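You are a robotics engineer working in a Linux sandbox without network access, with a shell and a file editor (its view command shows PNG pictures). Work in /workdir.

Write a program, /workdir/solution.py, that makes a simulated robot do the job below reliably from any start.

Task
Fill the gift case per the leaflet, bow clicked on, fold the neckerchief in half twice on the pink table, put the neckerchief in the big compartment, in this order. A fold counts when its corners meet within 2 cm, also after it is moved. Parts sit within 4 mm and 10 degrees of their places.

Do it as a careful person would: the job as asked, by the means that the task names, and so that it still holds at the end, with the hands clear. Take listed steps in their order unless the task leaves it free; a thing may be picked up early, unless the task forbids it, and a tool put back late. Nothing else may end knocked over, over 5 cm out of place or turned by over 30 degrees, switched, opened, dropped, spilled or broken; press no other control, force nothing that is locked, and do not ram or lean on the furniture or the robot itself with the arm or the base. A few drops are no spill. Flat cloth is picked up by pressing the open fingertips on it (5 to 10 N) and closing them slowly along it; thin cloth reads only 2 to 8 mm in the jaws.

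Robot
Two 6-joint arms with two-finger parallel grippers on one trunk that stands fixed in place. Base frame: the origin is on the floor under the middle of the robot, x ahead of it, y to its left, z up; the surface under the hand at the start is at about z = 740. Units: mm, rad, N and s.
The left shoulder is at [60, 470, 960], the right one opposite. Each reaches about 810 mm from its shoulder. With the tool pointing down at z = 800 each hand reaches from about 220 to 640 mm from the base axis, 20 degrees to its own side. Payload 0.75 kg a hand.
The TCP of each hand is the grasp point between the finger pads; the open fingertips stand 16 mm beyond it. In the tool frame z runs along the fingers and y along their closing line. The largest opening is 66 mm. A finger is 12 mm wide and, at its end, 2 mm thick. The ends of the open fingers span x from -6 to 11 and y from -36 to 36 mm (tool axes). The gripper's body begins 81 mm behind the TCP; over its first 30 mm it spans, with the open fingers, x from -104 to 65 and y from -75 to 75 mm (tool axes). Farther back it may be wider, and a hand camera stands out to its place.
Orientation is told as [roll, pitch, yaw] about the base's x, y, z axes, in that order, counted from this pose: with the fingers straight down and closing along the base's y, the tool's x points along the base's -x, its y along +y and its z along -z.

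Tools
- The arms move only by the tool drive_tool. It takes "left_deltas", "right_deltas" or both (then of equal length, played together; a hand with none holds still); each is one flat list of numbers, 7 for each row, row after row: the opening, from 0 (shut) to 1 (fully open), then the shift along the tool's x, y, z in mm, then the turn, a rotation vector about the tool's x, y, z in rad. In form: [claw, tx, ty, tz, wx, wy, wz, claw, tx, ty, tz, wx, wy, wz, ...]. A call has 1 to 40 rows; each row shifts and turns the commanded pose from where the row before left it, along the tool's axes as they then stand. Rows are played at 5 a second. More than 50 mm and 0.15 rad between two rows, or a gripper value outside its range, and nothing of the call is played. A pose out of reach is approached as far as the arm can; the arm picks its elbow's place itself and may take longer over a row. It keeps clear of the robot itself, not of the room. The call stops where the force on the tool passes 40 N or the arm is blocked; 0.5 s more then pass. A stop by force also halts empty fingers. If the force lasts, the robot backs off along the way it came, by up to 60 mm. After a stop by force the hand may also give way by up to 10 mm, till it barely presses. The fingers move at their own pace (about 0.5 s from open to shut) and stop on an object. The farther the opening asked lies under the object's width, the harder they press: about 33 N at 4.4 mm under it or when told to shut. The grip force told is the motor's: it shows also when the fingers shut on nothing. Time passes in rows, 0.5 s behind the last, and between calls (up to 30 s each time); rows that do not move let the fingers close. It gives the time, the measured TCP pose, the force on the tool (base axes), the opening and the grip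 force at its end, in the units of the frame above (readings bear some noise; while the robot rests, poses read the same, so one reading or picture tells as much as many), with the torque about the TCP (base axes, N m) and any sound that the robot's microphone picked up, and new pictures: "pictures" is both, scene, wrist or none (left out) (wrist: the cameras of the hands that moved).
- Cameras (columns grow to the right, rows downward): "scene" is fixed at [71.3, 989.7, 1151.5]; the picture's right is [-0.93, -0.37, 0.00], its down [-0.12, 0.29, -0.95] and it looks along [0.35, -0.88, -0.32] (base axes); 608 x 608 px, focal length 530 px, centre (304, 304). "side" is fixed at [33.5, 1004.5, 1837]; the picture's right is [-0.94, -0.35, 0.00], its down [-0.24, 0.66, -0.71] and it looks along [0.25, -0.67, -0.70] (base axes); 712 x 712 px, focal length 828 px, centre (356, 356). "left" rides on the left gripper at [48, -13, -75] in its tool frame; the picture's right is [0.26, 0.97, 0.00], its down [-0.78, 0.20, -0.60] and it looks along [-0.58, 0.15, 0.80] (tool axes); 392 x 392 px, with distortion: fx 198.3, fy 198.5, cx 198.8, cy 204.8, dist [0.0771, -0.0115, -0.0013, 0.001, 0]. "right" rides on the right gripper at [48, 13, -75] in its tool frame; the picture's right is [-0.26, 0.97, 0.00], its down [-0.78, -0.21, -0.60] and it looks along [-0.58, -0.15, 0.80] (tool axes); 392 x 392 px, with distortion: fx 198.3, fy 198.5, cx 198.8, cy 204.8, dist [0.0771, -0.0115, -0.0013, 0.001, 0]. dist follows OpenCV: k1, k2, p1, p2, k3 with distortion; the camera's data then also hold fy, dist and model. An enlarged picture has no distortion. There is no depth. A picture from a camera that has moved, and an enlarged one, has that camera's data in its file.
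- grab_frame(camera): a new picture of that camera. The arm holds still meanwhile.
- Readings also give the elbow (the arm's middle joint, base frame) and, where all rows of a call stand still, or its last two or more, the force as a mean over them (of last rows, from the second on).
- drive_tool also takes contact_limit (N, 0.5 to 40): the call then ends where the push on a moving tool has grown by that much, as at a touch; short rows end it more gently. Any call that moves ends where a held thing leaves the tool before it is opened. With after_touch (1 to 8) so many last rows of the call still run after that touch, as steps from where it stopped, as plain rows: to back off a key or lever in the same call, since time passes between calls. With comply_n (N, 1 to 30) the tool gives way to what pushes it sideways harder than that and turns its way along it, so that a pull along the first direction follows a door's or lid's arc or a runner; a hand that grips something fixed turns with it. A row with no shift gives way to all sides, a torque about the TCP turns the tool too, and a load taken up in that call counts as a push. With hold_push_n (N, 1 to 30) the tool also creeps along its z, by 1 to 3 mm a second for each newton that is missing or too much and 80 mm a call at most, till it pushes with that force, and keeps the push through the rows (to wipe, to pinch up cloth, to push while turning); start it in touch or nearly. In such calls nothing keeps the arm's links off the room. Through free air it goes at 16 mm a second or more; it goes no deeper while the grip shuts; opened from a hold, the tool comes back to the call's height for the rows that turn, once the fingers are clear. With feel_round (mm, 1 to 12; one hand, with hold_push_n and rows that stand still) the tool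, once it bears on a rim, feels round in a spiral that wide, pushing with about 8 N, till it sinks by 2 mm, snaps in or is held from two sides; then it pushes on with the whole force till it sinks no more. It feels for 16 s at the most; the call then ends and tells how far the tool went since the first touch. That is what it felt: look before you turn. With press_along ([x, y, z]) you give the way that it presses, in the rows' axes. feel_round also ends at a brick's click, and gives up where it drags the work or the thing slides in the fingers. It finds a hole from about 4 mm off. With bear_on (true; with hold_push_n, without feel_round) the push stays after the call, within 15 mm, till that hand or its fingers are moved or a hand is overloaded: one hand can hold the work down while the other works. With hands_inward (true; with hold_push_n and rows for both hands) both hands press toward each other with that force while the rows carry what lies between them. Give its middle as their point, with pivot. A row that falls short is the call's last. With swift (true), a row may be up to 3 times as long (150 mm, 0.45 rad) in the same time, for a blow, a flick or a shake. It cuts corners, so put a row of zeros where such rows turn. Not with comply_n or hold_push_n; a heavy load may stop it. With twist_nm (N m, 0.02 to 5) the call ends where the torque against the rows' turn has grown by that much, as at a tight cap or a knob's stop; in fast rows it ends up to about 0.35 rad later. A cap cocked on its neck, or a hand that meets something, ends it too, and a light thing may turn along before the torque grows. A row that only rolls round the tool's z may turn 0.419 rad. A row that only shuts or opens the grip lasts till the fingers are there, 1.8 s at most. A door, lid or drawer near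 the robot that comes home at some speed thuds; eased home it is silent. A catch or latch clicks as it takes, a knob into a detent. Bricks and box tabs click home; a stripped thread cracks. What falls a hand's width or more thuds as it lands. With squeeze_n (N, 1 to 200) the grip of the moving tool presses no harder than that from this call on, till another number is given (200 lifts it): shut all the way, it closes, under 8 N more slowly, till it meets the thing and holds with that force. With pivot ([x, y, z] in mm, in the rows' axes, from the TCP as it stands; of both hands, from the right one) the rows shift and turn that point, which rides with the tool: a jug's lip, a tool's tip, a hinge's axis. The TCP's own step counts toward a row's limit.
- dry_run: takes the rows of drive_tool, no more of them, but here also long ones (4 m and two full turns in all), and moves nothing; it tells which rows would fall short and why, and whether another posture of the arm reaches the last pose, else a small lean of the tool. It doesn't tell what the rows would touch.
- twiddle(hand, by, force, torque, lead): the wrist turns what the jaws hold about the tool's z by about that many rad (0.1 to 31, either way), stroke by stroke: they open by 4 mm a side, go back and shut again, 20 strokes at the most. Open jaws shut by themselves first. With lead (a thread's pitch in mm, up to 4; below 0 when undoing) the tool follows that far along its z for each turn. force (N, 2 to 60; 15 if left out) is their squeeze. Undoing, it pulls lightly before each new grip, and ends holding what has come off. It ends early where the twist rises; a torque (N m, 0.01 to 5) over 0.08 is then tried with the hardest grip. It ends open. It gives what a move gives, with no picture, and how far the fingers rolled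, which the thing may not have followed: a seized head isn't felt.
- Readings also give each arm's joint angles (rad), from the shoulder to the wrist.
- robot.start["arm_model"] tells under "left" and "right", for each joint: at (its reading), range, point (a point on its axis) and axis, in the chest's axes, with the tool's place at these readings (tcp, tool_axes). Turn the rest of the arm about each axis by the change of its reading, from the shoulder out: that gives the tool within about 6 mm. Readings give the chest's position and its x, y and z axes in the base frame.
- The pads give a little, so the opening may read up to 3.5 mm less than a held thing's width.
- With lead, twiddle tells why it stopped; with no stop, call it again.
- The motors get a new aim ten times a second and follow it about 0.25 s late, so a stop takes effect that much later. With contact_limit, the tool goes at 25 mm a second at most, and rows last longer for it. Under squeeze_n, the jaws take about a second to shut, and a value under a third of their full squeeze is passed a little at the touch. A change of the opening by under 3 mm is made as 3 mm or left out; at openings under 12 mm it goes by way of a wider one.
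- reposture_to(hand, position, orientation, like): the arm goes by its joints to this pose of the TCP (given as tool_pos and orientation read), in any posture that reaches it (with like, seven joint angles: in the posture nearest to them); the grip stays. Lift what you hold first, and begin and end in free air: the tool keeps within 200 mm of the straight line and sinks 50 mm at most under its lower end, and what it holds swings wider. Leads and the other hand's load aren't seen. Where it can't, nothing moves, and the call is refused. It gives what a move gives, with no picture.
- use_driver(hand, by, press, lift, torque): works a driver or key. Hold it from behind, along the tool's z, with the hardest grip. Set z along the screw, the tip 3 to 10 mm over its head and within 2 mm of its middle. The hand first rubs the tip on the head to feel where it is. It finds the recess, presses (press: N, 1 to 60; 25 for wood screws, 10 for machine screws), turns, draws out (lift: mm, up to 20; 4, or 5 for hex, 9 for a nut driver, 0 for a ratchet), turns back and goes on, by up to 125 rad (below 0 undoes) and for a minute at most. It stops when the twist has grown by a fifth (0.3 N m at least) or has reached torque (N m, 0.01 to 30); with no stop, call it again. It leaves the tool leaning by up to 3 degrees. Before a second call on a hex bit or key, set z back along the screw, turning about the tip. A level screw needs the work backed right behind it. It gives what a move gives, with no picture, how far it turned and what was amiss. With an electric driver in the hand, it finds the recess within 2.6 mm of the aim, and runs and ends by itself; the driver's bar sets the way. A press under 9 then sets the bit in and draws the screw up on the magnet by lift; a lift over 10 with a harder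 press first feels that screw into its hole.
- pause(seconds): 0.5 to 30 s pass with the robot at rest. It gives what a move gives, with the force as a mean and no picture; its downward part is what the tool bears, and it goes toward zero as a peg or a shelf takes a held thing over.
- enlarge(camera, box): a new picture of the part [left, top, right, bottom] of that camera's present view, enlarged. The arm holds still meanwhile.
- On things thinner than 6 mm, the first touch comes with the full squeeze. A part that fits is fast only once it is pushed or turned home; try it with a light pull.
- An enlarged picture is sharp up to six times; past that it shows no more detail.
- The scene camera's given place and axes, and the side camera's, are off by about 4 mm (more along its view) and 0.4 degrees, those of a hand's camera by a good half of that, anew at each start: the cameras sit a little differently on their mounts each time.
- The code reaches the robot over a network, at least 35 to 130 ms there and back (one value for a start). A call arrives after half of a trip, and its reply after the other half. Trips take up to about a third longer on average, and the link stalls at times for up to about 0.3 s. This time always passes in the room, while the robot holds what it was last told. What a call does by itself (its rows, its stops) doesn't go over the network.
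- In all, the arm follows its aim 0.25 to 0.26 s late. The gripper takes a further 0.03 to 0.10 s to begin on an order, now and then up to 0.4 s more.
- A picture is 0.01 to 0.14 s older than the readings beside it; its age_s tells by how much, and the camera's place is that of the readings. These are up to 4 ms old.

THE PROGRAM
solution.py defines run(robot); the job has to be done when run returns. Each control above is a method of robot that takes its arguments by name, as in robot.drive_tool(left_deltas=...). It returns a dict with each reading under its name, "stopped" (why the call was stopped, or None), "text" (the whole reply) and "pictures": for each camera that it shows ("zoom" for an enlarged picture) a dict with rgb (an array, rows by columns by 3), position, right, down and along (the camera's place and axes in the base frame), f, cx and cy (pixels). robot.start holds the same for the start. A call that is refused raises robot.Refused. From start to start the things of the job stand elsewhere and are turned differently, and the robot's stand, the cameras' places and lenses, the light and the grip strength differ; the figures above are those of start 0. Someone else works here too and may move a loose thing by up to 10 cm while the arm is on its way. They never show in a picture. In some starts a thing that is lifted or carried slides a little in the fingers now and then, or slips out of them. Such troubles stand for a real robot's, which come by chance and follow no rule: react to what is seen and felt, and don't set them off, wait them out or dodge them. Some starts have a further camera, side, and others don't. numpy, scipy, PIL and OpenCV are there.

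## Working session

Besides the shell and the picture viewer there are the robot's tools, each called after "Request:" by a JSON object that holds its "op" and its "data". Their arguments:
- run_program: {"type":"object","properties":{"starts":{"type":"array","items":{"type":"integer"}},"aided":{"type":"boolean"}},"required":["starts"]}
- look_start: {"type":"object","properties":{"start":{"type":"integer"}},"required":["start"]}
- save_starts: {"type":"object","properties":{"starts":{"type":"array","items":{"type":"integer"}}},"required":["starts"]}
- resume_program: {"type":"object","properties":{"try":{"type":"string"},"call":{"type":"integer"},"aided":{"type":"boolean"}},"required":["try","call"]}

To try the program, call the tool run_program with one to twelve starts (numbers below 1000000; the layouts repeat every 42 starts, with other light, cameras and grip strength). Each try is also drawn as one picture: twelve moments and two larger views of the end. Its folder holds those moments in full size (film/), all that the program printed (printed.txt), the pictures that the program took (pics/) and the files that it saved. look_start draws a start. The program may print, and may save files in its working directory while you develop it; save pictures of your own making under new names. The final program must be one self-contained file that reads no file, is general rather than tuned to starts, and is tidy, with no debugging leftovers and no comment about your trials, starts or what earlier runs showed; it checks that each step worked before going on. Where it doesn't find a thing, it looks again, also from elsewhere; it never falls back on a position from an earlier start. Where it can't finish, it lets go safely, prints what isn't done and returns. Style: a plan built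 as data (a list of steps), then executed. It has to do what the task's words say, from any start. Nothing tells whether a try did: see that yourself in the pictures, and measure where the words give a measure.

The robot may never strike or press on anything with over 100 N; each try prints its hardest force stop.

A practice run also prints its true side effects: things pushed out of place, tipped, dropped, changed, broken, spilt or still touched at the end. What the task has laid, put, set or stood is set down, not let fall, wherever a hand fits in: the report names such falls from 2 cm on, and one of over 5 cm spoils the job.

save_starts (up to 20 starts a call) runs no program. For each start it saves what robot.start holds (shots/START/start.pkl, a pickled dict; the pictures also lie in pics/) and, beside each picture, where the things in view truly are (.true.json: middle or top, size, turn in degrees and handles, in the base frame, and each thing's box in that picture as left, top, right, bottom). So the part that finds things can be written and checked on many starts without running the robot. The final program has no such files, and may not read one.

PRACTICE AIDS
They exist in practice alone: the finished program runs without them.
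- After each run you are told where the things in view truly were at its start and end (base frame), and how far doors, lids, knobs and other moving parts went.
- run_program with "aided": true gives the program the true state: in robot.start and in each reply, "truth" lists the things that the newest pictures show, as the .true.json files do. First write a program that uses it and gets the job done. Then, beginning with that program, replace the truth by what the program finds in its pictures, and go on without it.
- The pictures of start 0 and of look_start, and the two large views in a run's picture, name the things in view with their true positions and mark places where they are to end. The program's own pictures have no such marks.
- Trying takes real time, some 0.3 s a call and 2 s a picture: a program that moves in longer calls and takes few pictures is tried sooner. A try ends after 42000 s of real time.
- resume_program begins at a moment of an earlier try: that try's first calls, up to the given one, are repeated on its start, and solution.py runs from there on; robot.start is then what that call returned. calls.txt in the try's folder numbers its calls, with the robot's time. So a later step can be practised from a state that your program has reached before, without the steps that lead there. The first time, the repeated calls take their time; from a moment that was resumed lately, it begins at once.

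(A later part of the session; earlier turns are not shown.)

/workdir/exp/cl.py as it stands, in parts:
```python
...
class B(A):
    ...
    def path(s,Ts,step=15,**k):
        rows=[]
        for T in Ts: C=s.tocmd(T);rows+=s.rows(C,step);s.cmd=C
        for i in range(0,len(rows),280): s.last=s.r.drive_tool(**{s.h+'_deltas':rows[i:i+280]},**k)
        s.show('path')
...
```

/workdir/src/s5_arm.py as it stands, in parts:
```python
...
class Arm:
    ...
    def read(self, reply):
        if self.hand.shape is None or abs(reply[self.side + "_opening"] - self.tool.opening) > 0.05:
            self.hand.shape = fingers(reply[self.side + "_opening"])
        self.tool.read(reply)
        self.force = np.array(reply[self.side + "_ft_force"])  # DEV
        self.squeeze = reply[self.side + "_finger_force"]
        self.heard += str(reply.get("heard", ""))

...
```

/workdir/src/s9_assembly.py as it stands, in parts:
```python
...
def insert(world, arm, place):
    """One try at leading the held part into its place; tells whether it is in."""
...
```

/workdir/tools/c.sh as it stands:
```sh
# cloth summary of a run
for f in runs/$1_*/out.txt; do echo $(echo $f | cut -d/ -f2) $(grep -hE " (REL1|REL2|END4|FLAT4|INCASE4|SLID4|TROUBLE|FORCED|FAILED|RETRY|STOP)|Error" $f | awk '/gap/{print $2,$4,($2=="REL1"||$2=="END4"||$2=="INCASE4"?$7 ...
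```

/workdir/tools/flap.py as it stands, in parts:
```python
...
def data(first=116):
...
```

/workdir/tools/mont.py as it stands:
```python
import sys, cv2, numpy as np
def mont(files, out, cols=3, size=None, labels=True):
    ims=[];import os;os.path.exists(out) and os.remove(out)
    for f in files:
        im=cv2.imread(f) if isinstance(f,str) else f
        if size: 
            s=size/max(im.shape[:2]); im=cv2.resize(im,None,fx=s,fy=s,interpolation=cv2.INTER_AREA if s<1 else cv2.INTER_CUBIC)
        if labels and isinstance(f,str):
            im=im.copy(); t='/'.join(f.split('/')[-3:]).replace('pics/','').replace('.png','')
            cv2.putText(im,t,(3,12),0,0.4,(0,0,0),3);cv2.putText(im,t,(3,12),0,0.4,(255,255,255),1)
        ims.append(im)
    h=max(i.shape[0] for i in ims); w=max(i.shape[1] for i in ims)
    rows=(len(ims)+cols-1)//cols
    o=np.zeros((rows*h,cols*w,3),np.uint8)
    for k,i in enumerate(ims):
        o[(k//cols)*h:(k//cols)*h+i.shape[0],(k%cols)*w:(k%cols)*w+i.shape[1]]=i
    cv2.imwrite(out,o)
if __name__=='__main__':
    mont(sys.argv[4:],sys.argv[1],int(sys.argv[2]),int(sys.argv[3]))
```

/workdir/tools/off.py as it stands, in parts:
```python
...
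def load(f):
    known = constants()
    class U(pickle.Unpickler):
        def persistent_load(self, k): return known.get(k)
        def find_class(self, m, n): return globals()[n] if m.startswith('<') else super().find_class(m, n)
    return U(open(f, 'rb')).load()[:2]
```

```bash
cd /workdir; sh tools/c.sh 152; grep -E " (SHUT|TEST|UP|HELD|LAND|REL|END|FLAT|INCASE|COVER)" runs/152_start153/out.txt; cat src/sa_sight.py
```

```text
152_start153 REL1 16 [[-3,-13,10],[3,4,1]] REL2 18 END4 19 [[-11,-4,3],[3,9,5],[-1,-2,7]] FLAT4 19 INCASE4 22 [[-9,-5,3],[9,8,5],[-2,-8,4]] 0.21
478 SHUT [(1.6, 32.7), (1.8, 0.5)]
482 TEST [(1.6, 16.7), (1.3, 17.6)]
504 COVER1 [2,-1] [-3,-5,6,7]
510 REL1 gap 16 xy 13 [[-3,-13,10],[3,4,1]] [0,-3] 11 0.49
610 SHUT [(1.8, 5.0)]
614 UPl2 [[-19,-23,16],[-24,-22,5]]
618 SHUT [(1.8, 9.7)]
622 UPr2 [[-3,-12,25],[-3,-24,18]]
622 TEST ['r', 'l'] [(1.8, 16.2), (1.6, 16.9)]
622 HELD2 [[-3,-12,25],[-3,-24,18]] []
644 LAND2 gap 34 xy 19 [[-11,-1,8],[-14,9,30],[-19,1,22]] [0,-2] 30 0.23
644 COVER2 [-2,-10] [-6,-9,-14,5]
651 REL2 gap 18 xy 18 [[-11,-4,4],[2,9,5],[-7,-1,5]] [0,-2] 22 0.23
671 END4 gap 19 xy 19 [[-11,-4,3],[3,9,5],[-1,-2,7]] [-5,0] 22 0.23
738 FLAT4 gap 19 xy 19 [[-11,-3,3],[4,8,5],[-2,-2,7]] [73,-77] 24 0.22
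754 SHUT [(2.2, 4.1)]
758 UPr4 []
758 TEST ['r'] [(1.8, 16.6)]
774 INCASE4 gap 22 xy 22 [[-9,-5,3],[9,8,5],[-2,-8,4]] [80,-71] 31 0.21


# ---------------------------------------------------------------------------------------------
# Seeing the cloth.  In its frame the next crease runs along y and an open edge lies at -y.
# ---------------------------------------------------------------------------------------------

def closed(mask, size=11):
    disc = cv2.getStructuringElement(cv2.MORPH_ELLIPSE, (size, size))
    return cv2.morphologyEx(np.uint8(mask), cv2.MORPH_CLOSE, disc) > 0


def silhouette(world, views, level):
    """The points at that level which all views take for cloth, and those of them on its rim."""
    steps, centre = np.arange(-320, 321, 2.0), world.cloth.pose()[:3, 3]
    grid = np.stack(np.meshgrid(centre[0] + steps, centre[1] + steps, [level + 2]), -1)[:, :, 0]
    seen = free = np.zeros(grid.shape[:2], bool)
    for view in views:
        at = np.float32(view.project(grid))
        depth = np.minimum(cast(view, view.arms + world.scene(world.cloth)[1:], view.grid(130))[0], 1e4)
        depth = sample(cv2.erode(np.float32(depth.reshape(130, 130)), np.ones((3, 3))), at / view.size * 130 - 0.5)
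        hidden = ~view.shows(at, 2) | (depth < 0.95 * norm(grid - view.pose[:3, 3], axis=2))
        red, blue, _ = np.moveaxis(sample(view.tints, at), -1, 0)
        purple = (blue > 0.17) & (abs(red - 0.4) < 0.24) & ~hidden
        seen, free = seen | closed(purple), free | ~closed(purple | hidden)
    _, labels, stats, _ = cv2.connectedComponentsWithStats(cv2.morphologyEx(np.uint8(seen & ~free), cv2.MORPH_OPEN, None))
    mask = closed((labels > 0) & (stats[labels, cv2.CC_STAT_AREA] > 250), 61)
    draw_silhouette(views, grid, mask, free)  # DEV
    return grid[mask], grid[mask > cv2.erode(np.uint8(mask), None)]


def edge_of(rim, axis, sign, span):
    """The line through the rim's points on one side, within a span along it: (slope, offset)."""
    rim = rim[(rim[:, 1 - axis] > span[0]) & (rim[:, 1 - axis] < span[1]) & (sign * rim[:, axis] > 0)]
    if len(rim) < 6:
        raise Trouble("an edge of the neckerchief is hidden")
    along, out = rim[:, 1 - axis], rim[:, axis]
    edge = 0, np.median(out)
    for scale in (12, 6, 4, 4):
        edge = np.polyfit(along, out, 1, w=1 / (1 + ((out - np.polyval(edge, along)) / scale) ** 2))
    return edge


def outline_cloth(world, views):
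    """Fits a rectangle to the folded cloth, by its open edge and the corners at that."""
    cloth, (area, rim) = world.cloth, silhouette(world, views, TABLE_Z)
    if len(area) < 1500:
        raise Trouble("the neckerchief is not to be seen")
    centre, size, angle = cv2.minAreaRect(np.float32(area[:, :2]))
    poses = [frame((*centre, TABLE_Z), (0, 0, np.radians(angle) + k * QUARTER)) for k in range(4)
             if size[k % 2] > 0.65 * size[1 - k % 2]]
    pose = max(poses, key=lambda option: option[:3, 0] @ cloth.pose()[:3, 0])
    x, y, _ = apply(inv(pose), area).max(0)
    pose = pose @ yawed(np.clip(edge_of(apply(inv(pose), rim), 1, -1, (22 - x, x - 22))[0], -0.2, 0.2))
    own = apply(inv(pose), rim)
    span, spot = ((14 - y, 0.3 * y), 25 - y) if cloth.layers == 2 else ((-30, 45), 0)
    xs = [np.polyval(edge_of(own, 0, sign, span), spot) for sign in (-1, 1)]
    ys = [edge_of(own, 1, sign, (-45, 45))[1] for sign in (-1, 1)]
    cloth.put(None, pose @ frame((np.mean(xs), np.mean(ys), 0)), np.zeros(6))
    cloth.shape = sheet(np.ptp(xs), np.ptp(ys))
    note("OUTLINE", cloth.pose()[:2, 3], np.degrees(heading(cloth.pose()[:, 0])), 2 * cloth.shape.high[:2], np.array(size))  # DEV
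    shares = np.ptp([xs, ys], axis=1) / (680 / cloth.layers, 170)
    if shares.min() < 0.65 or shares.max() > 1.15:
        raise Trouble("the neckerchief does not lie folded in half")


def find_spread_cloth(world, arm):
    """Measures the cloth while it still lies spread out; its x is taken to point away from the robot."""
    cloth, arm.grip = world.cloth, FULL_OPENING
    make_way(world, arm)
    if cloth in world.things:
        travel(world, arm, within_reach(arm, hand_at(cloth.pose()[:3, 3] + (-40, 0, 190), 0)))
    views = world.pictures(arm, around(cloth, 30))
    if cloth not in world.things or not world.track(cloth, views, on_table(2, 0.01)):
        views = look_round(world, arm) + [world.picture(name) for name in world.fixed_cameras]
        candidates = TableMap(views, world.scene(cloth)[2:]).find(CLOTH, ["purple"], np.eye(4), spins(15, QUARTER))
        if not world.identify(cloth, views, candidates, on_table(8, 0.08)):
            raise Trouble("the neckerchief is not to be seen")
    if len(silhouette(world, views, TABLE_Z - 1)[0]) < 0.62 * 170 ** 2:
        raise Trouble("the neckerchief does not lie spread out")
    cloth.put(None, max((cloth.pose() @ yawed(angle) for angle in spins(4)), key=lambda pose: pose[0, 0]), on_table(2, 0.01))


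def views_of_cloth(world, arm):
    """Pictures of the folded cloth from above both of its sides."""
    make_way(world, arm)
    arm.grip = FULL_OPENING
    lookouts = [[world.cloth.pose() @ hand_at((0, way * y, 200), way * QUARTER, -0.25) for y in (-40, 80)]
                for way in (1, -1)]
    for pose in min(lookouts, key=lambda poses: sum(strain(arm, pose, 0) for pose in poses)):
        travel(world, arm, within_reach(arm, pose))
        yield world.picture(arm.side)


def look_at_cloth(world, arm):
    if world.cloth.layers == 1:
        find_spread_cloth(world, arm)
    else:
        outline_cloth(world, list(views_of_cloth(world, arm)))


def find_corner(world, arm, guess, way, behind=45):
    """The frame guess, shifted to the cloth's corner that points the given way (signs of x and y)."""
    own = apply(inv(guess), silhouette(world, [world.picture(arm.side)], TABLE_Z - 1)[0])[:, :2] * way
    own = own[((own > (-behind, -120)) & (own < 60)).all(1)]
    if len(own) < 40:
        raise Trouble("a corner of the neckerchief is not to be seen")
    own = own[norm(own - own[own.sum(1).argmax()], axis=1) < 28]
    return guess @ frame((*(np.percentile(own, 98, axis=0) + 1) * way, 0))
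```

```bash
cd /workdir; ls runs/151_start155/pics | tail -42 | tr '\n' ' '; grep -n "CHECKPOINT \(press2\|over2\)" runs/151_start155/out.txt; grep -E "grab|enlarge" runs/151_start155/calls.txt | tail -42 | cut -c1-70 | tr '\n' ';'; grep -n "def picture" -A28 src/s6_world.py
```

```text
626_side.json 626_side.png 627_side.json 627_side.png 631_side.json 631_side.png 632_right.json 632_right.png 633_left.json 633_left.png 634_side.json 634_side.png 638_side.json 638_side.png 647_side.json 647_side.png 649_right.json 649_right.png 651_right.json 651_right.png 653_right.json 653_right.png 655_right.json 655_right.png 665_right.json 665_right.png 667_right.json 667_right.png 676_right.json 676_right.png 678_right.json 678_right.png 679_side.json 679_side.png 689_side.json 689_side.png 697_side.json 697_side.png 700_left.json 700_left.png 702_left.json 702_left.png 470:748 CHECKPOINT press2 556
483:784 CHECKPOINT over2 586
530 701.0 s grab_frame;532 703.1 s grab_frame;540 723.7 s grab_frame;542 725.9 s grab_frame;544 728.8 s grab_frame;545 728.9 s grab_frame;547 735.7 s grab_frame;548 735.9 s grab_frame;560 755.1 s grab_frame;564 762.3 s grab_frame;565 762.4 s grab_frame;569 769.4 s grab_frame;570 769.6 s grab_frame;571 769.8 s grab_frame;572 769.9 s grab_frame;574 772.2 s grab_frame;575 772.4 s grab_frame;576 772.6 s grab_frame;577 772.7 s grab_frame;581 778.3 s grab_frame;582 778.5 s grab_frame;583 778.7 s grab_frame;584 778.8 s grab_frame;588 785.2 s grab_frame;589 785.3 s grab_frame;590 785.5 s grab_frame;591 785.8 s grab_frame;595 793.0 s grab_frame;603 812.6 s grab_frame;605 818.8 s grab_frame;607 820.9 s grab_frame;609 823.4 s grab_frame;611 825.6 s grab_frame;620 853.8 s grab_frame;622 855.9 s grab_frame;631 877.2 s grab_frame;633 879.4 s grab_frame;634 879.6 s grab_frame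;643 898.8 s grab_frame;651 914.9 s grab_frame;654 928.3 s grab_frame;656 930.6 s grab_frame;78:    def picture(self, name, points=None):
79-        """A new view from a camera, enlarged round the given points; None if it can't show them."""
80-        camera, whole = self.cameras[name], self.first_views[name]
81-        if points is None:
82-            return self.develop(name, self.robot.grab_frame(camera=name)["pictures"][name])
83-        pixels = whole.project(apply(whole.pose @ inv(camera.pose()), points))
84-        if not whole.shows(pixels).any():
85-            return None
86-        pixels = np.clip(pixels, 0, whole.size)
87-        width = int(np.clip(np.ptp(pixels, axis=0).max() * 1.1 + 16, whole.size[0] / 6, whole.size.min()))
88-        corner = np.clip((pixels.min(0) + pixels.max(0) - width) / 2, 0, whole.size - width).astype(int)
89-        reply = self.robot.enlarge(camera=name, box=[*corner.tolist(), *(corner + width).tolist()])
90-        return self.develop(name, reply["pictures"]["zoom"])
91-
92:    def pictures(self, arm, points=None):
93-        views = [self.picture(name, points) for name in self.fixed_cameras + [arm.side]]
94-        return [view for view in views if view]
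95-
96-    def fit(self, views, node, need=0.5):
97-        return fit(views, node, self.scene(node), self.dice, need)
98-
99-    def choose(self, node, views, guesses, enough=np.inf):
100-        """Keeps the best confirmed of the guesses (bonus, pose or None for the present one, spread)."""
101-        before = best = (UNSEEN + 0.08, self.belief.mean, self.belief.cov, node.parent, node.anchor)
102-        for bonus, pose, spread in guesses:
103-            self.belief.mean, self.belief.cov = before[1].copy(), before[2].copy()
104-            node.parent, node.anchor = before[3:]
105-            if pose is None:
106-                node.loosen(spread)
107-            else:
108-                node.put(None, pose, spread)
109-            share = self.fit(views, node, 0)
110-            note("candidate", node.name, node.pose()[:3, 3], bonus, share)  # DEV
111-            if share > UNSEEN and bonus + share > best[0]:
112-                best = (bonus + share, self.belief.mean, self.belief.cov, node.parent, node.anchor)
113-            if best[0] > enough:
114-                break
115-        _, self.belief.mean, self.belief.cov, node.parent, node.anchor = best
116-        return best is not before
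117-
118-    def identify(self, node, views, candidates, spread):
119-        """Puts the node at one of the candidates (score, pose), if the views confirm it."""
120-        least = max([0.04] + [0.5 * score for score, _ in candidates])
```

```bash
cd /workdir; cat > tools/flap2.py <<'E'
import sys; sys.path.insert(0,'tools')
import numpy as np, re, glob, pickle, cv2
from flap import data
def pics(d,side,tag='press2'):
    t=open(d+'/out.txt').read(); c=int(re.findall(r'CHECKPOINT %s (\d+)'%tag,t)[-1])
    log=pickle.load(open(d+'/log.pkl','rb'))
    idx=[i for i,(n,k,r) in enumerate(log) if n=='grab_frame' and k['camera']==side]
    ps=sorted(glob.glob(d+'/pics/*_%s.png'%side),key=lambda p:int(p.split('/')[-1].split('_')[0]))[-len(idx):]
    return [p for i,p in zip(idx[-len(ps):],ps) if i>c]
if __name__=='__main__':
    R=[r for r in data() if 'CHECKPOINT press2' in open(r['d']+'/out.txt').read() and len(r['UPr2'])==2]
    R.sort(key=lambda r:r['UPr2'][0,2])
    print(len(R))
    ims=[]
    for r in R[:2]+R[8:12]+R[-6:]:
        im=cv2.resize(cv2.imread(pics(r['d'],sys.argv[1])[int(sys.argv[2])]),(380,380))
        cv2.putText(im,'%s %s %s'%(r['d'][5:].replace('_start','/'),r['UPr2'][0].tolist(),r['END4'][1].tolist()),(3,16),0,0.55,(0,255,0),2); ims.append(im)
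    cv2.imwrite('tmp/m.png',np.vstack([np.hstack(ims[i:i+4]) for i in (0,4,8)]))
E
python3 tools/flap2.py right 0
```

```text
34
```

View /workdir/tmp/m.png

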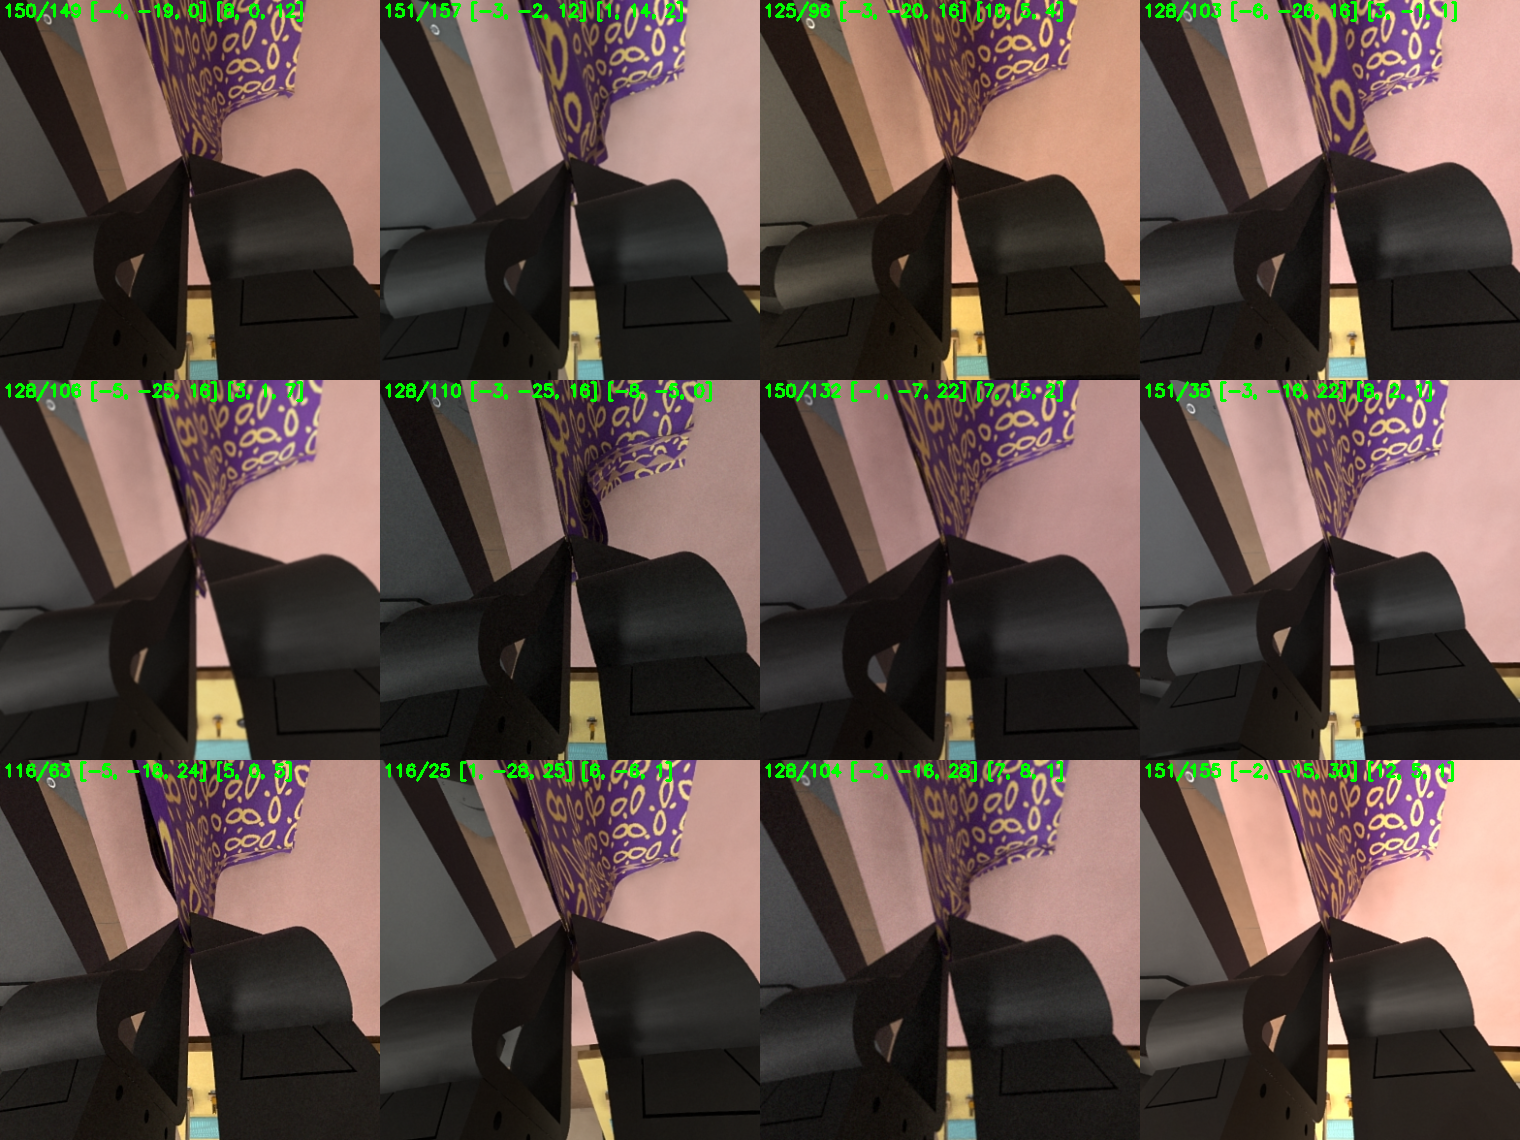

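```bash
cd /workdir; cat > tools/boot.py <<'E'
import sys; sys.path.insert(0,'tools')
import numpy as np, itertools
from flap import data
R=[r for r in data(int(sys.argv[1])) if len(r['INCASE4']) and abs(r['END4']).max()<35 and len(r['FLAT4'])]
X=np.array([[r[k]+np.outer([0,1,1],[*((-28,-8)-r['land']),0]) for k in ('END4','FLAT4','INCASE4')] for r in R],float)
X=np.r_[X,[[[[-11,-4,3],[5,9,5],[1,-2,7]],[[-11,-3,3],[6,8,5],[0,-2,7]],[[-9,-5,3],[11,8,5],[0,-8,4]]]]]
print(len(X)); rng=np.random.default_rng(0)
F=X.reshape(len(X),-1); m=F.mean(0); C=np.cov(F.T); h=0.45
S=(m+np.sqrt(1-h*h)*(F[rng.integers(len(F),size=20000)]-m)+h*rng.multivariate_normal(0*m,C,20000)).reshape(-1,3,3,3)
def gaps(S,pairs):
    c=np.concatenate([S,0*S[:,:,:1]],2); return np.max([np.linalg.norm(c[:,:,i]-c[:,:,j],axis=-1) for i,j in pairs],0)
for name,pairs in (('all',list(itertools.combinations(range(4),2))),('side',[(0,1),(1,2),(2,3),(3,0)])):
    print(name)
    for y in (-11,-9,-7,-5):
        out=[]
        for x in range(-36,-24,2):
            g=gaps(S+np.outer([0,1,1],[x+28,y+8,0]),pairs)
            out.append('%d: %4.1f/%4.1f'%(x,100*(g[:,2]>20).mean(),100*((g[:,2]>20)|(g[:,:2].min(1)>20)).mean()))
        print(y,'  '.join(out))
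np.set_printoptions(precision=2,suppress=True,linewidth=200)
I=X[:,2].reshape(len(X),-1); print(I.mean(0),I.std(0)); print(np.corrcoef(I[:,[0,1,3,4,6,7]].T))
for i,j in itertools.combinations(range(4),2):
    g=gaps(S+np.outer([0,1,1],[-2,0,0]),[(i,j)])[:,2]; print(i,j,(g>20).mean().round(3),g.mean().round(1))
E
python3 tools/boot.py 100
```

```text
43
all
-11 -36: 15.3/30.8  -34: 11.4/22.3  -32:  9.0/16.7  -30:  8.4/13.3  -28:  9.7/12.6  -26: 12.2/14.2
-9 -36: 12.1/26.4  -34:  8.8/18.6  -32:  7.5/13.6  -30:  7.6/11.3  -28:  9.2/11.4  -26: 12.1/13.5
-7 -36: 10.7/24.2  -34:  8.0/16.7  -32:  7.3/12.5  -30:  8.0/11.1  -28: 10.3/12.2  -26: 13.7/14.8
-5 -36: 11.2/24.6  -34:  9.2/17.5  -32:  9.0/13.7  -30: 10.2/12.8  -28: 12.9/14.4  -26: 16.4/17.6
side
-11 -36: 11.3/24.4  -34:  8.1/16.3  -32:  6.2/11.6  -30:  5.9/ 9.0  -28:  7.3/ 9.1  -26:  9.6/10.9
-9 -36:  8.8/20.6  -34:  6.2/13.3  -32:  5.2/ 9.2  -30:  5.6/ 8.0  -28:  7.2/ 8.6  -26:  9.9/11.0
-7 -36:  7.7/18.6  -34:  5.5/11.9  -32:  5.1/ 8.8  -30:  6.2/ 8.2  -28:  8.3/ 9.6  -26: 11.4/12.3
-5 -36:  8.0/19.0  -34:  6.6/12.8  -32:  6.7/10.1  -30:  8.1/ 9.9  -28: 10.6/11.6  -26: 13.9/14.8
[-0.47 -1.56  1.19  3.53  0.09  2.95  1.   -1.95  6.05] [3.47 6.34 1.43 5.49 6.13 2.54 6.44 4.7  3.24]
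[[ 1.    0.55 -0.15  0.17  0.05  0.18]
 [ 0.55  1.   -0.11  0.25  0.11  0.43]
 [-0.15 -0.11  1.    0.3   0.63  0.29]
 [ 0.17  0.25  0.3   1.    0.29  0.53]
 [ 0.05  0.11  0.63  0.29  1.    0.59]
 [ 0.18  0.43  0.29  0.53  0.59  1.  ]]
0 1 0.04 10.1
0 2 0.025 10.1
0 3 0.001 6.7
1 2 0.005 8.7
1 3 0.006 8.4
2 3 0.016 9.9
```

```bash
cd /workdir; cat tools/c1.py; python3 tools/c1.py 128 | cut -c1-220; sed -n '/STEP first fold/,/STEP swing/p' runs/151_start155/out.txt | cut -c1-150
```

```text
import re,glob,sys,json,numpy as np
rows=[]
for d in sorted(glob.glob('runs/*')):
    n=int(d[5:8])
    if n<int(sys.argv[1]): continue
    try: t=open(d+'/out.txt').read()
    except: continue
    if 'END4' not in t or 'REL1' not in t: continue
    g=lambda tag:(re.findall(tag+r' (?:gap \d+ )?(?:xy \d+ )?(\[\[\S+\]\])',t) or [''])[-1]
    a=np.array(json.loads(g('END4')))
    op=re.findall(r"TEST \['r', 'l'\] \[\(([\d.]+)",t)
    rows.append((a[1,1]-a[2,1],d[5:].replace('_start','/'),*[g(k).replace('],[',' ').replace('[[','[').replace(']]',']') for k in ('REL1','CORNER right','UPl2','UPr2','LAND2','END4')],op[-1] if op else '',t.count('left th')))
for r in sorted(rows): print(*r)
-2 128/89 [-5,-4,3 4,8,6] [3,-4,4 -3,0,0] [-5,-25,14 -12,-27,3] [0,-24,18 -1,-22,14] [-3,6,5 -12,-3,20 -17,-1,24] [-4,7,2 -6,-6,0 -4,-4,4] 1.8 0
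-2 137/98 [8,-6,11 4,6,9] [1,-1,10 -4,2,0] [-7,-29,9 -13,-23,3] [-2,-22,16 -3,-21,10] [-3,-9,8 -16,-8,17 -18,-5,15] [-6,-11,3 -4,-10,4 -9,-8,10] 1.7 0
-2 137/99 [-4,-3,1 2,6,5] [1,-2,5 -5,0,0] [-10,-26,5 -16,-24,-1] [-2,-22,18 -3,-22,11] [-1,1,1 -12,1,21 -19,1,18] [-1,2,1 -4,-4,4 -14,-2,9] 1.7 0
-2 150/149 [4,-8,6 2,7,3] [2,-3,3 -3,-1,0] [-17,-22,-1 -19,-18,-1] [-4,-19,0 -1,-14,0] [-3,-4,3 -26,1,13 -22,5,12] [-4,-5,0 8,0,12 0,2,8] 1.9 0
-2 150/150 [-5,-4,3 2,6,4] [1,-1,4 -5,0,0] [-9,-26,6 -14,-24,4] [-1,-17,18 -2,-21,12] [-1,7,3 -16,2,22 -19,0,20] [-1,9,3 -2,-1,0 -8,1,7] 1.9 0
-1 151/35 [-2,-8,5 3,3,3] [2,-2,3 -1,-1,0] [-6,-22,15 -13,-23,3] [-3,-16,22 0,-20,1] [-1,3,3 -10,6,26 -22,4,15] [0,3,2 8,2,1 -1,3,5] 1.9 0
0 137/105 [-8,-5,1 -6,6,6] [1,2,6 -4,-3,0] [-9,-17,10 -15,-23,-1] [4,-18,15 -2,-24,13] [3,10,0 -9,5,15 -14,-1,21] [3,12,0 -2,-2,0 -9,-2,8] 1.8 0
0 146/34 [-10,-3,2 2,11,9] [4,-2,9 -5,-1,0] [-3,-27,15 -11,-24,10] [0,-26,17 -2,-21,17] [4,11,1 -17,0,24 -15,8,25] [3,13,0 2,2,1 -3,2,4] 1.7 0
0 150/0 [-1,-3,6 2,6,5] [2,-1,4 -4,0,0] [-7,-26,11 -16,-26,1] [-4,-23,16 -4,-24,15] [3,3,6 -9,0,21 -12,-4,23] [3,1,2 0,-2,3 0,-2,8] 1.8 0
0 151/154 [2,-5,1 -1,7,7] [1,-2,8 -5,-4,0] [-10,-24,6 -16,-27,-1] [-7,-24,16 -8,-26,9] [4,4,2 -20,10,23 -25,4,18] [2,2,3 12,9,1 10,9,9] 1.6 0
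1 128/110 [-48,-1,12 3,7,6] [3,-2,7 -4,-1,0] [-8,-26,11 -14,-25,5] [-3,-25,16 -4,-23,9] [-4,38,14 -12,1,22 -22,-2,20] [-3,46,7 -8,-5,0 -14,-6,6] 1.8 0
2 128/103 [-4,-2,3 0,9,10] [5,-1,10 -4,-2,0] [-1,-27,13 -11,-27,7] [-6,-26,16 -4,-24,14] [-2,-2,3 -11,-1,24 -22,-4,23] [-2,-3,1 3,-1,1 -3,-3,3] 1.6 1
2 137/114 [-10,-3,6 -3,8,4] [4,-1,4 -3,-3,0] [-4,-19,16 -8,-23,12] [0,-21,17 -1,-22,16] [-1,10,6 -13,3,23 -14,1,24] [0,11,2 4,3,0 4,1,9] 1.8 0
2 137/88 [-1,-3,1 2,7,2] [2,-2,2 -3,0,0] [-8,-24,11 -14,-22,-1] [-1,-18,17 -2,-22,10] [0,1,1 -14,4,21 -16,-1,21] [0,1,0 -2,1,1 -9,-1,5] 1.7 0
2 150/143 [-2,-3,8 -1,4,7] [-1,0,6 -5,-2,0] [-11,-25,10 -15,-27,4] [-3,-20,17 -6,-23,12] [6,15,11 -12,5,24 -16,1,23] [8,12,5 2,5,1 8,3,4] 1.7 0
3 149/1 [8,-8,0 3,7,3] [3,-4,3 -3,-2,0] [-7,-29,5 -14,-27,4] [-3,-22,18 -4,-23,17] [-4,-5,0 -20,-6,25 -22,-9,26] [-1,-4,0 -9,-9,1 -14,-12,3] 1.8 0
3 151/155 [6,-11,5 4,5,1] [0,-3,1 -4,0,0] [-19,-24,7 -21,-20,9] [-2,-15,30 -4,-19,22] [-7,-6,4 -3,4,33 -12,2,24] [-7,-7,2 12,5,1 0,2,3] 1.9 2
4 128/97 [-5,-3,7 0,9,5] [3,-3,5 -6,-3,0] [-8,-26,9 -11,-26,11] [-6,-23,17 -6,-24,16] [2,6,5 -12,4,26 -17,-3,24] [3,5,0 4,2,5 0,-2,6] 1.8 0
4 149/0 [0,-5,9 5,4,3] [3,-2,3 -2,2,0] [-9,-21,15 -12,-20,-1] [-4,-15,20 -2,-19,2] [-3,-2,7 -2,12,21 -13,9,8] [-1,-3,0 6,13,0 -6,9,2] 1.7 0
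4 150/144 [9,-8,9 1,6,4] [0,-3,4 -5,-2,0] [-10,-27,8 -14,-26,8] [-5,-23,17 -7,-25,14] [-4,-6,10 -15,-3,22 -16,-10,20] [-6,-11,0 -6,-3,3 -4,-7,4] 1.9 0
6 151/132 [-3,-5,7 0,6,5] [-1,-2,5 -6,-2,0] [-10,-26,16 -15,-28,12] [-2,-15,13 -3,-26,10] [-3,4,6 -20,4,21 -23,-6,20] [-2,1,4 -8,3,3 -5,-3,5] 2.0 0
7 128/104 [-4,-6,8 -10,5,1] [1,8,1 -4,-2,0] [-15,-17,11 -18,-26,13] [-3,-16,28 -4,-26,21] [-2,2,6 -8,6,31 -16,-1,24] [-2,3,4 7,8,1 -4,1,3] 1.9 0
7 147/76 [1,-9,1 4,1,3] [-1,-3,3 0,1,0] [-12,-27,0 -9,-25,0] [-14,-13,7 -5,-22,-2] [2,8,0 -29,5,11 -30,6,6] [3,7,0 12,17,11 7,10,9] 1.6 2
8 128/106 [0,-4,8 0,5,2] [-1,-2,2 -5,-1,0] [-8,-28,8 -13,-26,8] [-5,-25,16 -6,-25,15] [1,-1,6 -8,-4,23 -15,-7,25] [2,6,4 3,1,7 -9,-7,8] 1.7 0
11 152/153 [-3,-13,10 3,4,1] [2,-3,1 -3,-1,0] [-19,-23,16 -24,-22,5] [-3,-12,25 -3,-24,18] [-11,-1,8 -14,9,30 -19,1,22] [-11,-4,3 3,9,5 -1,-2,7] 1.8 0
12 151/157 [-6,1,0 -3,9,8] [2,2,8 -6,-3,0] [-9,-20,12 -11,-22,14] [-3,-2,12 -5,-21,10] [6,5,1 -14,18,20 -17,-1,20] [5,6,1 1,14,2 -8,2,6] 1.8 0
15 150/132 [-2,-6,7 1,4,0] [0,-3,0 -4,-2,0] [-6,-19,17 -15,-25,-1] [-1,-7,22 -5,-25,12] [-3,2,6 -8,15,29 -16,-3,24] [-3,0,1 7,15,2 2,0,7] 1.7 1
566 STEP first fold
566 CHECKPOINT step12 446
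570 PLACE [ 286.  -151.1]
578 candidate neckerchief [ 398.2 -297.8  740. ] -0.00 0.81
578 STAGE [-16.5  53.6] -21.98
583 settle 1 [ 1.5 -0.5 -0.2] [ 2.2 -0.5 -5.9]
586 touch right [ 0.  -0.4  1. ] [1.  1.5 3. ] [ 0.8 -1.1 13.6]
595 candidate neckerchief [ 486.5 -276.2  740. ] -0.00 0.82
595 STAGE [-8.8 -3.3] 2.48
600 CORNER right [[-3,-1,0]]
607 CORNER left [[1,-1,0]]
611 settle 1 [-0.7  0.7 -0.6] [1.2 0.5 5.6]
614 touch right [-0.3 -0.3  0.3] [-0.7  1.3  1.6] [ 2.4  0.  16. ]
617 settle 1 [-0.1  1.2 -0.6] [ 8.  -2.3  3.7]
620 touch left [-0.2 -0.9  0.4] [ 3.4 -2.   2.8] [ 0.4 -2.9 11. ]
620 CHECKPOINT press1 479
623 SHUT [(1.6, 33.2), (1.6, 32.9)]
627 UPr1 [[-3,-14,7]]
627 TEST ['r', 'l'] [(1.6, 16.8), (1.6, 16.9)]
627 HELD1 [[-4,-14,7]] [[1,13,9]]
634 SEEN left [[1,5,0]]
634 SEEN right [[-2,-4,0]]
636 SEEN left [[2,20,0]]
636 SEEN right [[-2,-4,0]]
643 SEEN left [[0,0,0]]
643 SEEN right [[-2,-4,0]]
648 CHECKPOINT over1 505
649 COVER1 [1,-1] [-10,-11,-2,-1]
656 REL1 gap 14 xy 13 [[6,-11,5],[4,5,1]] [-2,-4] 9 0.49
669 OUTLINE [ 408.6 -265.2] 105.54 [332.5 153.9] [159.2 348.4]
669 CHECKPOINT fold1 518
669 STEP swing the neckerchief round
```

```bash
cd /workdir; cat > tools/p2.py <<'E'
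import sys; sys.path.insert(0,'tools')
import numpy as np, re, pickle, json
from flap import data
np.set_printoptions(precision=1,suppress=True,linewidth=200)
rows=[]
for r in data(116):
    t=open(r['d']+'/out.txt').read()
    if 'CHECKPOINT press2' not in t or 'UPl2' not in t: continue
    c=int(re.findall(r'CHECKPOINT press2 (\d+)',t)[-1]); log=pickle.load(open(r['d']+'/log.pkl','rb'))
    def cloth(i):
        x=[u for u in log[i][2].get('truth') or [] if u['name']=='neckerchief']; return np.array(x[0]['own_corners']) if x else None
    a=next(i for i in range(c,0,-1) if log[i][0]=='grab_frame' and cloth(i) is not None); b=next(i for i in range(c,len(log)) if log[i][0]=='grab_frame' and cloth(i) is not None)
    P=lambda i,s='right':np.array(log[i][2][s+'_tool_pos'])
    yaw=log[c][2]['right_orientation'][2]+np.pi/2; Rm=np.array([[np.cos(yaw),-np.sin(yaw),0],[np.sin(yaw),np.cos(yaw),0],[0,0,1]])
    near=np.linalg.norm(cloth(a)-P(c),axis=1)<80
    up=json.loads(re.findall(r'UPl2 (\S+)',t)[-1]); cl=re.findall(r'CORNER right (\S+)',t)[-1]
    ol=re.findall(r'OUTLINE \[.*?\] (\S+) (\[.*?\])',t[:t.rindex('CHECKPOINT press2')])[-1]
    rows.append((up[0][0],r['d'][5:].replace('_start','/'),cl,str(up).replace(' ',''),'cloth',str(((cloth(b)-cloth(a))@Rm)[near].round().astype(int).tolist()).replace(' ',''),'hand',(P(b)-P(c))@Rm,'F %.0f %.0f'%(log[c][2]['right_ft_force'][2],log[b][2]['right_ft_force'][2]),'L',((P(c,'left')-P(c))@Rm)[:2].round(),str(r['UPr2'][:,2].tolist())))
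for r in sorted(rows,key=lambda r:r[0]): print(*r[1:])
E
python3 tools/p2.py
```

```text
Traceback (most recent call last):
  File "/workdir/tools/p2.py", line 18, in <module>
    rows.append((up[0][0],r['d'][5:].replace('_start','/'),cl,str(up).replace(' ',''),'cloth',str(((cloth(b)-cloth(a))@Rm)[near].round().astype(int).tolist()).replace(' ',''),'hand',(P(b)-P(c))@Rm,'F %.0f %.0f'%(log[c][2]['right_ft_force'][2],log[b][2]['right_ft_force'][2]),'L',((P(c,'left')-P(c))@Rm)[:2].round(),str(r['UPr2'][:,2].tolist())))
                                                                                                                                                                                       ~^^^
  File "/workdir/tools/p2.py", line 13, in <lambda>
    P=lambda i,s='right':np.array(log[i][2][s+'_tool_pos'])
                                  ~~~~~~~~~^^^^^^^^^^^^^^^
KeyError: 'right_tool_pos'
```

```bash
cd /workdir; python3 - <<'E'
s=open('tools/p2.py').read()
s=s.replace("P=lambda i,s='right':np.array(log[i][2][s+'_tool_pos'])","G=lambda i,k:next(np.array(log[j][2][k]) for j in range(i,-1,-1) if k in log[j][2]); P=lambda i,s='right':G(i,s+'_tool_pos')")
s=s.replace("log[c][2]['right_orientation'][2]","G(c,'right_orientation')[2]").replace("log[c][2]['right_ft_force'][2],log[b][2]['right_ft_force'][2]","G(c,'right_ft_force')[2],G(b,'right_ft_force')[2]")
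open('tools/p2.py','w').write(s)
E
python3 tools/p2.py
```

```text
151/155 [[0,-3,1],[-4,0,0]] [[-19,-24,7],[-21,-20,9]] cloth [[-6,6,7],[-4,7,10]] hand [ 0.1 -0.   0. ] F 17 19 L [ 13. 118.] [30, 22]
150/149 [[2,-3,3],[-3,-1,0]] [[-17,-22,-1],[-19,-18,-1]] cloth [[-7,7,-3],[-4,9,0]] hand [0. 0. 0.] F 19 18 L [  3. 120.] [0, 0]
128/104 [[1,8,1],[-4,-2,0]] [[-15,-17,11],[-18,-26,13]] cloth [[-5,1,11],[-3,2,14]] hand [0. 0. 0.] F 14 18 L [-16. 116.] [28, 21]
116/25 [[4,-4,5],[-3,-2,0]] [[-14,-28,10],[-20,-25,8]] cloth [[-7,3,6],[-6,4,9]] hand [0. 0. 0.] F 20 22 L [  5. 118.] [25, 18]
116/63 [[3,-2,4],[0,-1,0]] [[-14,-25,12],[-15,-24,8]] cloth [[-5,4,9],[-3,4,9]] hand [0. 0. 0.] F 18 17 L [ -2. 112.] [24, 11]
125/100 [[0,-3,0],[-3,0,0]] [[-11,-28,7],[-14,-25,6]] cloth [[1,1,7],[0,2,6]] hand [ 0.   0.  -0.1] F 16 18 L [-16. 106.] [18, 13]
125/86 [[1,-2,5],[-2,2,0]] [[-11,-18,14],[-10,-21,4]] cloth [[0,10,10],[4,3,5]] hand [0.  0.1 0.1] F 14 15 L [ -3. 115.] [17, 5]
125/97 [[-1,18,5],[-1,-5,0]] [[-11,-6,0],[-9,-24,-1]] cloth [[2,1,-4],[5,6,0]] hand [0. 0. 0.] F 16 16 L [10. 89.] [13, -28]
150/143 [[-1,0,6],[-5,-2,0]] [[-11,-25,10],[-15,-27,4]] cloth [[1,1,5],[1,1,5]] hand [0. 0. 0.] F 19 19 L [  2. 110.] [17, 12]
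116/17 [[3,-4,4],[-3,-2,0]] [[-10,-26,6],[-15,-25,1]] cloth [[0,4,3],[1,3,2]] hand [0.  0.  0.1] F 14 20 L [  2. 108.] [16, 10]
116/6 [[0,-4,1],[-4,-2,0]] [[-10,-27,5],[-15,-24,2]] cloth [[2,3,5],[2,4,3]] hand [0. 0. 0.] F 17 21 L [ 14. 118.] [19, 17]
137/99 [[1,-2,5],[-5,0,0]] [[-10,-26,5],[-16,-24,-1]] cloth [[1,2,1],[1,3,0]] hand [0.  0.  0.1] F 14 17 L [  1. 119.] [18, 11]
150/144 [[0,-3,4],[-5,-2,0]] [[-10,-27,8],[-14,-26,8]] cloth [[1,2,5],[2,2,9]] hand [0.  0.  0.1] F 17 19 L [ -1. 116.] [17, 14]
151/132 [[-1,-2,5],[-6,-2,0]] [[-10,-26,16],[-15,-28,12]] cloth [[3,1,12],[3,-1,13]] hand [-0.1  0.1  0.1] F 18 18 L [ 11. 120.] [13, 10]
151/154 [[1,-2,8],[-5,-4,0]] [[-10,-24,6],[-16,-27,-1]] cloth [[2,3,-1],[2,2,0]] hand [0. 0. 0.] F 19 23 L [ -6. 108.] [16, 9]
116/1 [[2,-3,4],[-2,-4,0]] [[-9,-28,5],[-14,-26,1]] cloth [[1,2,2],[1,4,2]] hand [0. 0. 0.] F 16 16 L [ -7. 108.] [15, 10]
125/92 [[1,-1,8],[-5,1,0]] [[-9,-26,12],[-13,-25,5]] cloth [[1,1,4],[3,0,5]] hand [-0.1  0.1  0.1] F 17 19 L [ -2. 107.] [15, 8]
125/96 [[4,-1,5],[-4,6,0]] [[-9,-25,6],[-11,-16,4]] cloth [[-1,3,2],[5,5,5]] hand [0.  0.  0.1] F 18 19 L [  2. 126.] [16, 5]
137/105 [[1,2,6],[-4,-3,0]] [[-9,-17,10],[-15,-23,-1]] cloth [[3,7,5],[2,6,0]] hand [-0.1  0.   0. ] F 18 19 L [ -3. 108.] [15, 13]
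150/150 [[1,-1,4],[-5,0,0]] [[-9,-26,6],[-14,-24,4]] cloth [[1,0,3],[2,1,5]] hand [0.  0.1 0.1] F 17 17 L [ -5. 120.] [18, 12]
151/157 [[2,2,8],[-6,-3,0]] [[-9,-20,12],[-11,-22,14]] cloth [[0,5,4],[5,7,14]] hand [0. 0. 0.] F 15 18 L [-11. 109.] [12, 10]
128/106 [[-1,-2,2],[-5,-1,0]] [[-8,-28,8],[-13,-26,8]] cloth [[3,0,7],[3,1,9]] hand [0. 0. 0.] F 19 20 L [-12. 112.] [16, 15]
128/110 [[3,-2,7],[-4,-1,0]] [[-8,-26,11],[-14,-25,5]] cloth [[0,2,4],[1,2,5]] hand [-0.1  0.1  0.1] F 14 14 L [  7. 105.] [16, 9]
128/97 [[3,-3,5],[-6,-3,0]] [[-8,-26,9],[-11,-26,11]] cloth [[1,3,5],[7,2,12]] hand [0. 0. 0.] F 19 20 L [  3. 107.] [17, 16]
137/88 [[2,-2,2],[-3,0,0]] [[-8,-24,11],[-14,-22,-1]] cloth [[2,4,10],[1,3,0]] hand [-0.1  0.   0. ] F 11 18 L [  5. 118.] [17, 10]
137/98 [[1,-1,10],[-4,2,0]] [[-7,-29,9],[-13,-23,3]] cloth [[3,-2,0],[2,1,4]] hand [ 0.1 -0.   0. ] F 17 20 L [ -4. 115.] [16, 10]
150/0 [[2,-1,4],[-4,0,0]] [[-7,-26,11],[-16,-26,1]] cloth [[4,1,8],[1,0,2]] hand [0.  0.  0.1] F 16 21 L [ -7. 123.] [16, 15]
150/132 [[0,-3,0],[-4,-2,0]] [[-6,-19,17],[-15,-25,-1]] cloth [[6,8,18],[1,2,0]] hand [0. 0. 0.] F 8 14 L [ 12. 121.] [22, 12]
151/35 [[2,-2,3],[-1,-1,0]] [[-6,-22,15],[-13,-23,3]] cloth [[2,7,13],[0,4,4]] hand [0.  0.1 0.1] F 16 16 L [  3. 115.] [22, 1]
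116/18 [[2,-4,0],[-5,-1,0]] [[-5,-28,15],[-8,-26,12]] cloth [[4,3,16],[8,2,13]] hand [0.  0.1 0. ] F 17 20 L [  2. 115.] [18, 17]
128/89 [[3,-4,4],[-3,0,0]] [[-5,-25,14],[-12,-27,3]] cloth [[3,5,11],[2,-1,4]] hand [-0.1 -0.   0. ] F 18 18 L [ -9. 112.] [18, 14]
137/114 [[4,-1,4],[-3,-3,0]] [[-4,-19,16],[-8,-23,12]] cloth [[3,7,13],[6,6,13]] hand [-0.1  0.   0. ] F 16 17 L [-6. 97.] [17, 16]
146/34 [[4,-2,9],[-5,-1,0]] [[-3,-27,15],[-11,-24,10]] cloth [[3,1,6],[4,3,10]] hand [0.  0.  0.1] F 18 19 L [ -2. 115.] [17, 17]
128/103 [[5,-1,10],[-4,-2,0]] [[-1,-27,13],[-11,-27,7]] cloth [[4,-1,4],[2,1,8]] hand [0. 0. 0.] F 16 18 L [ -4. 107.] [16, 14]
```

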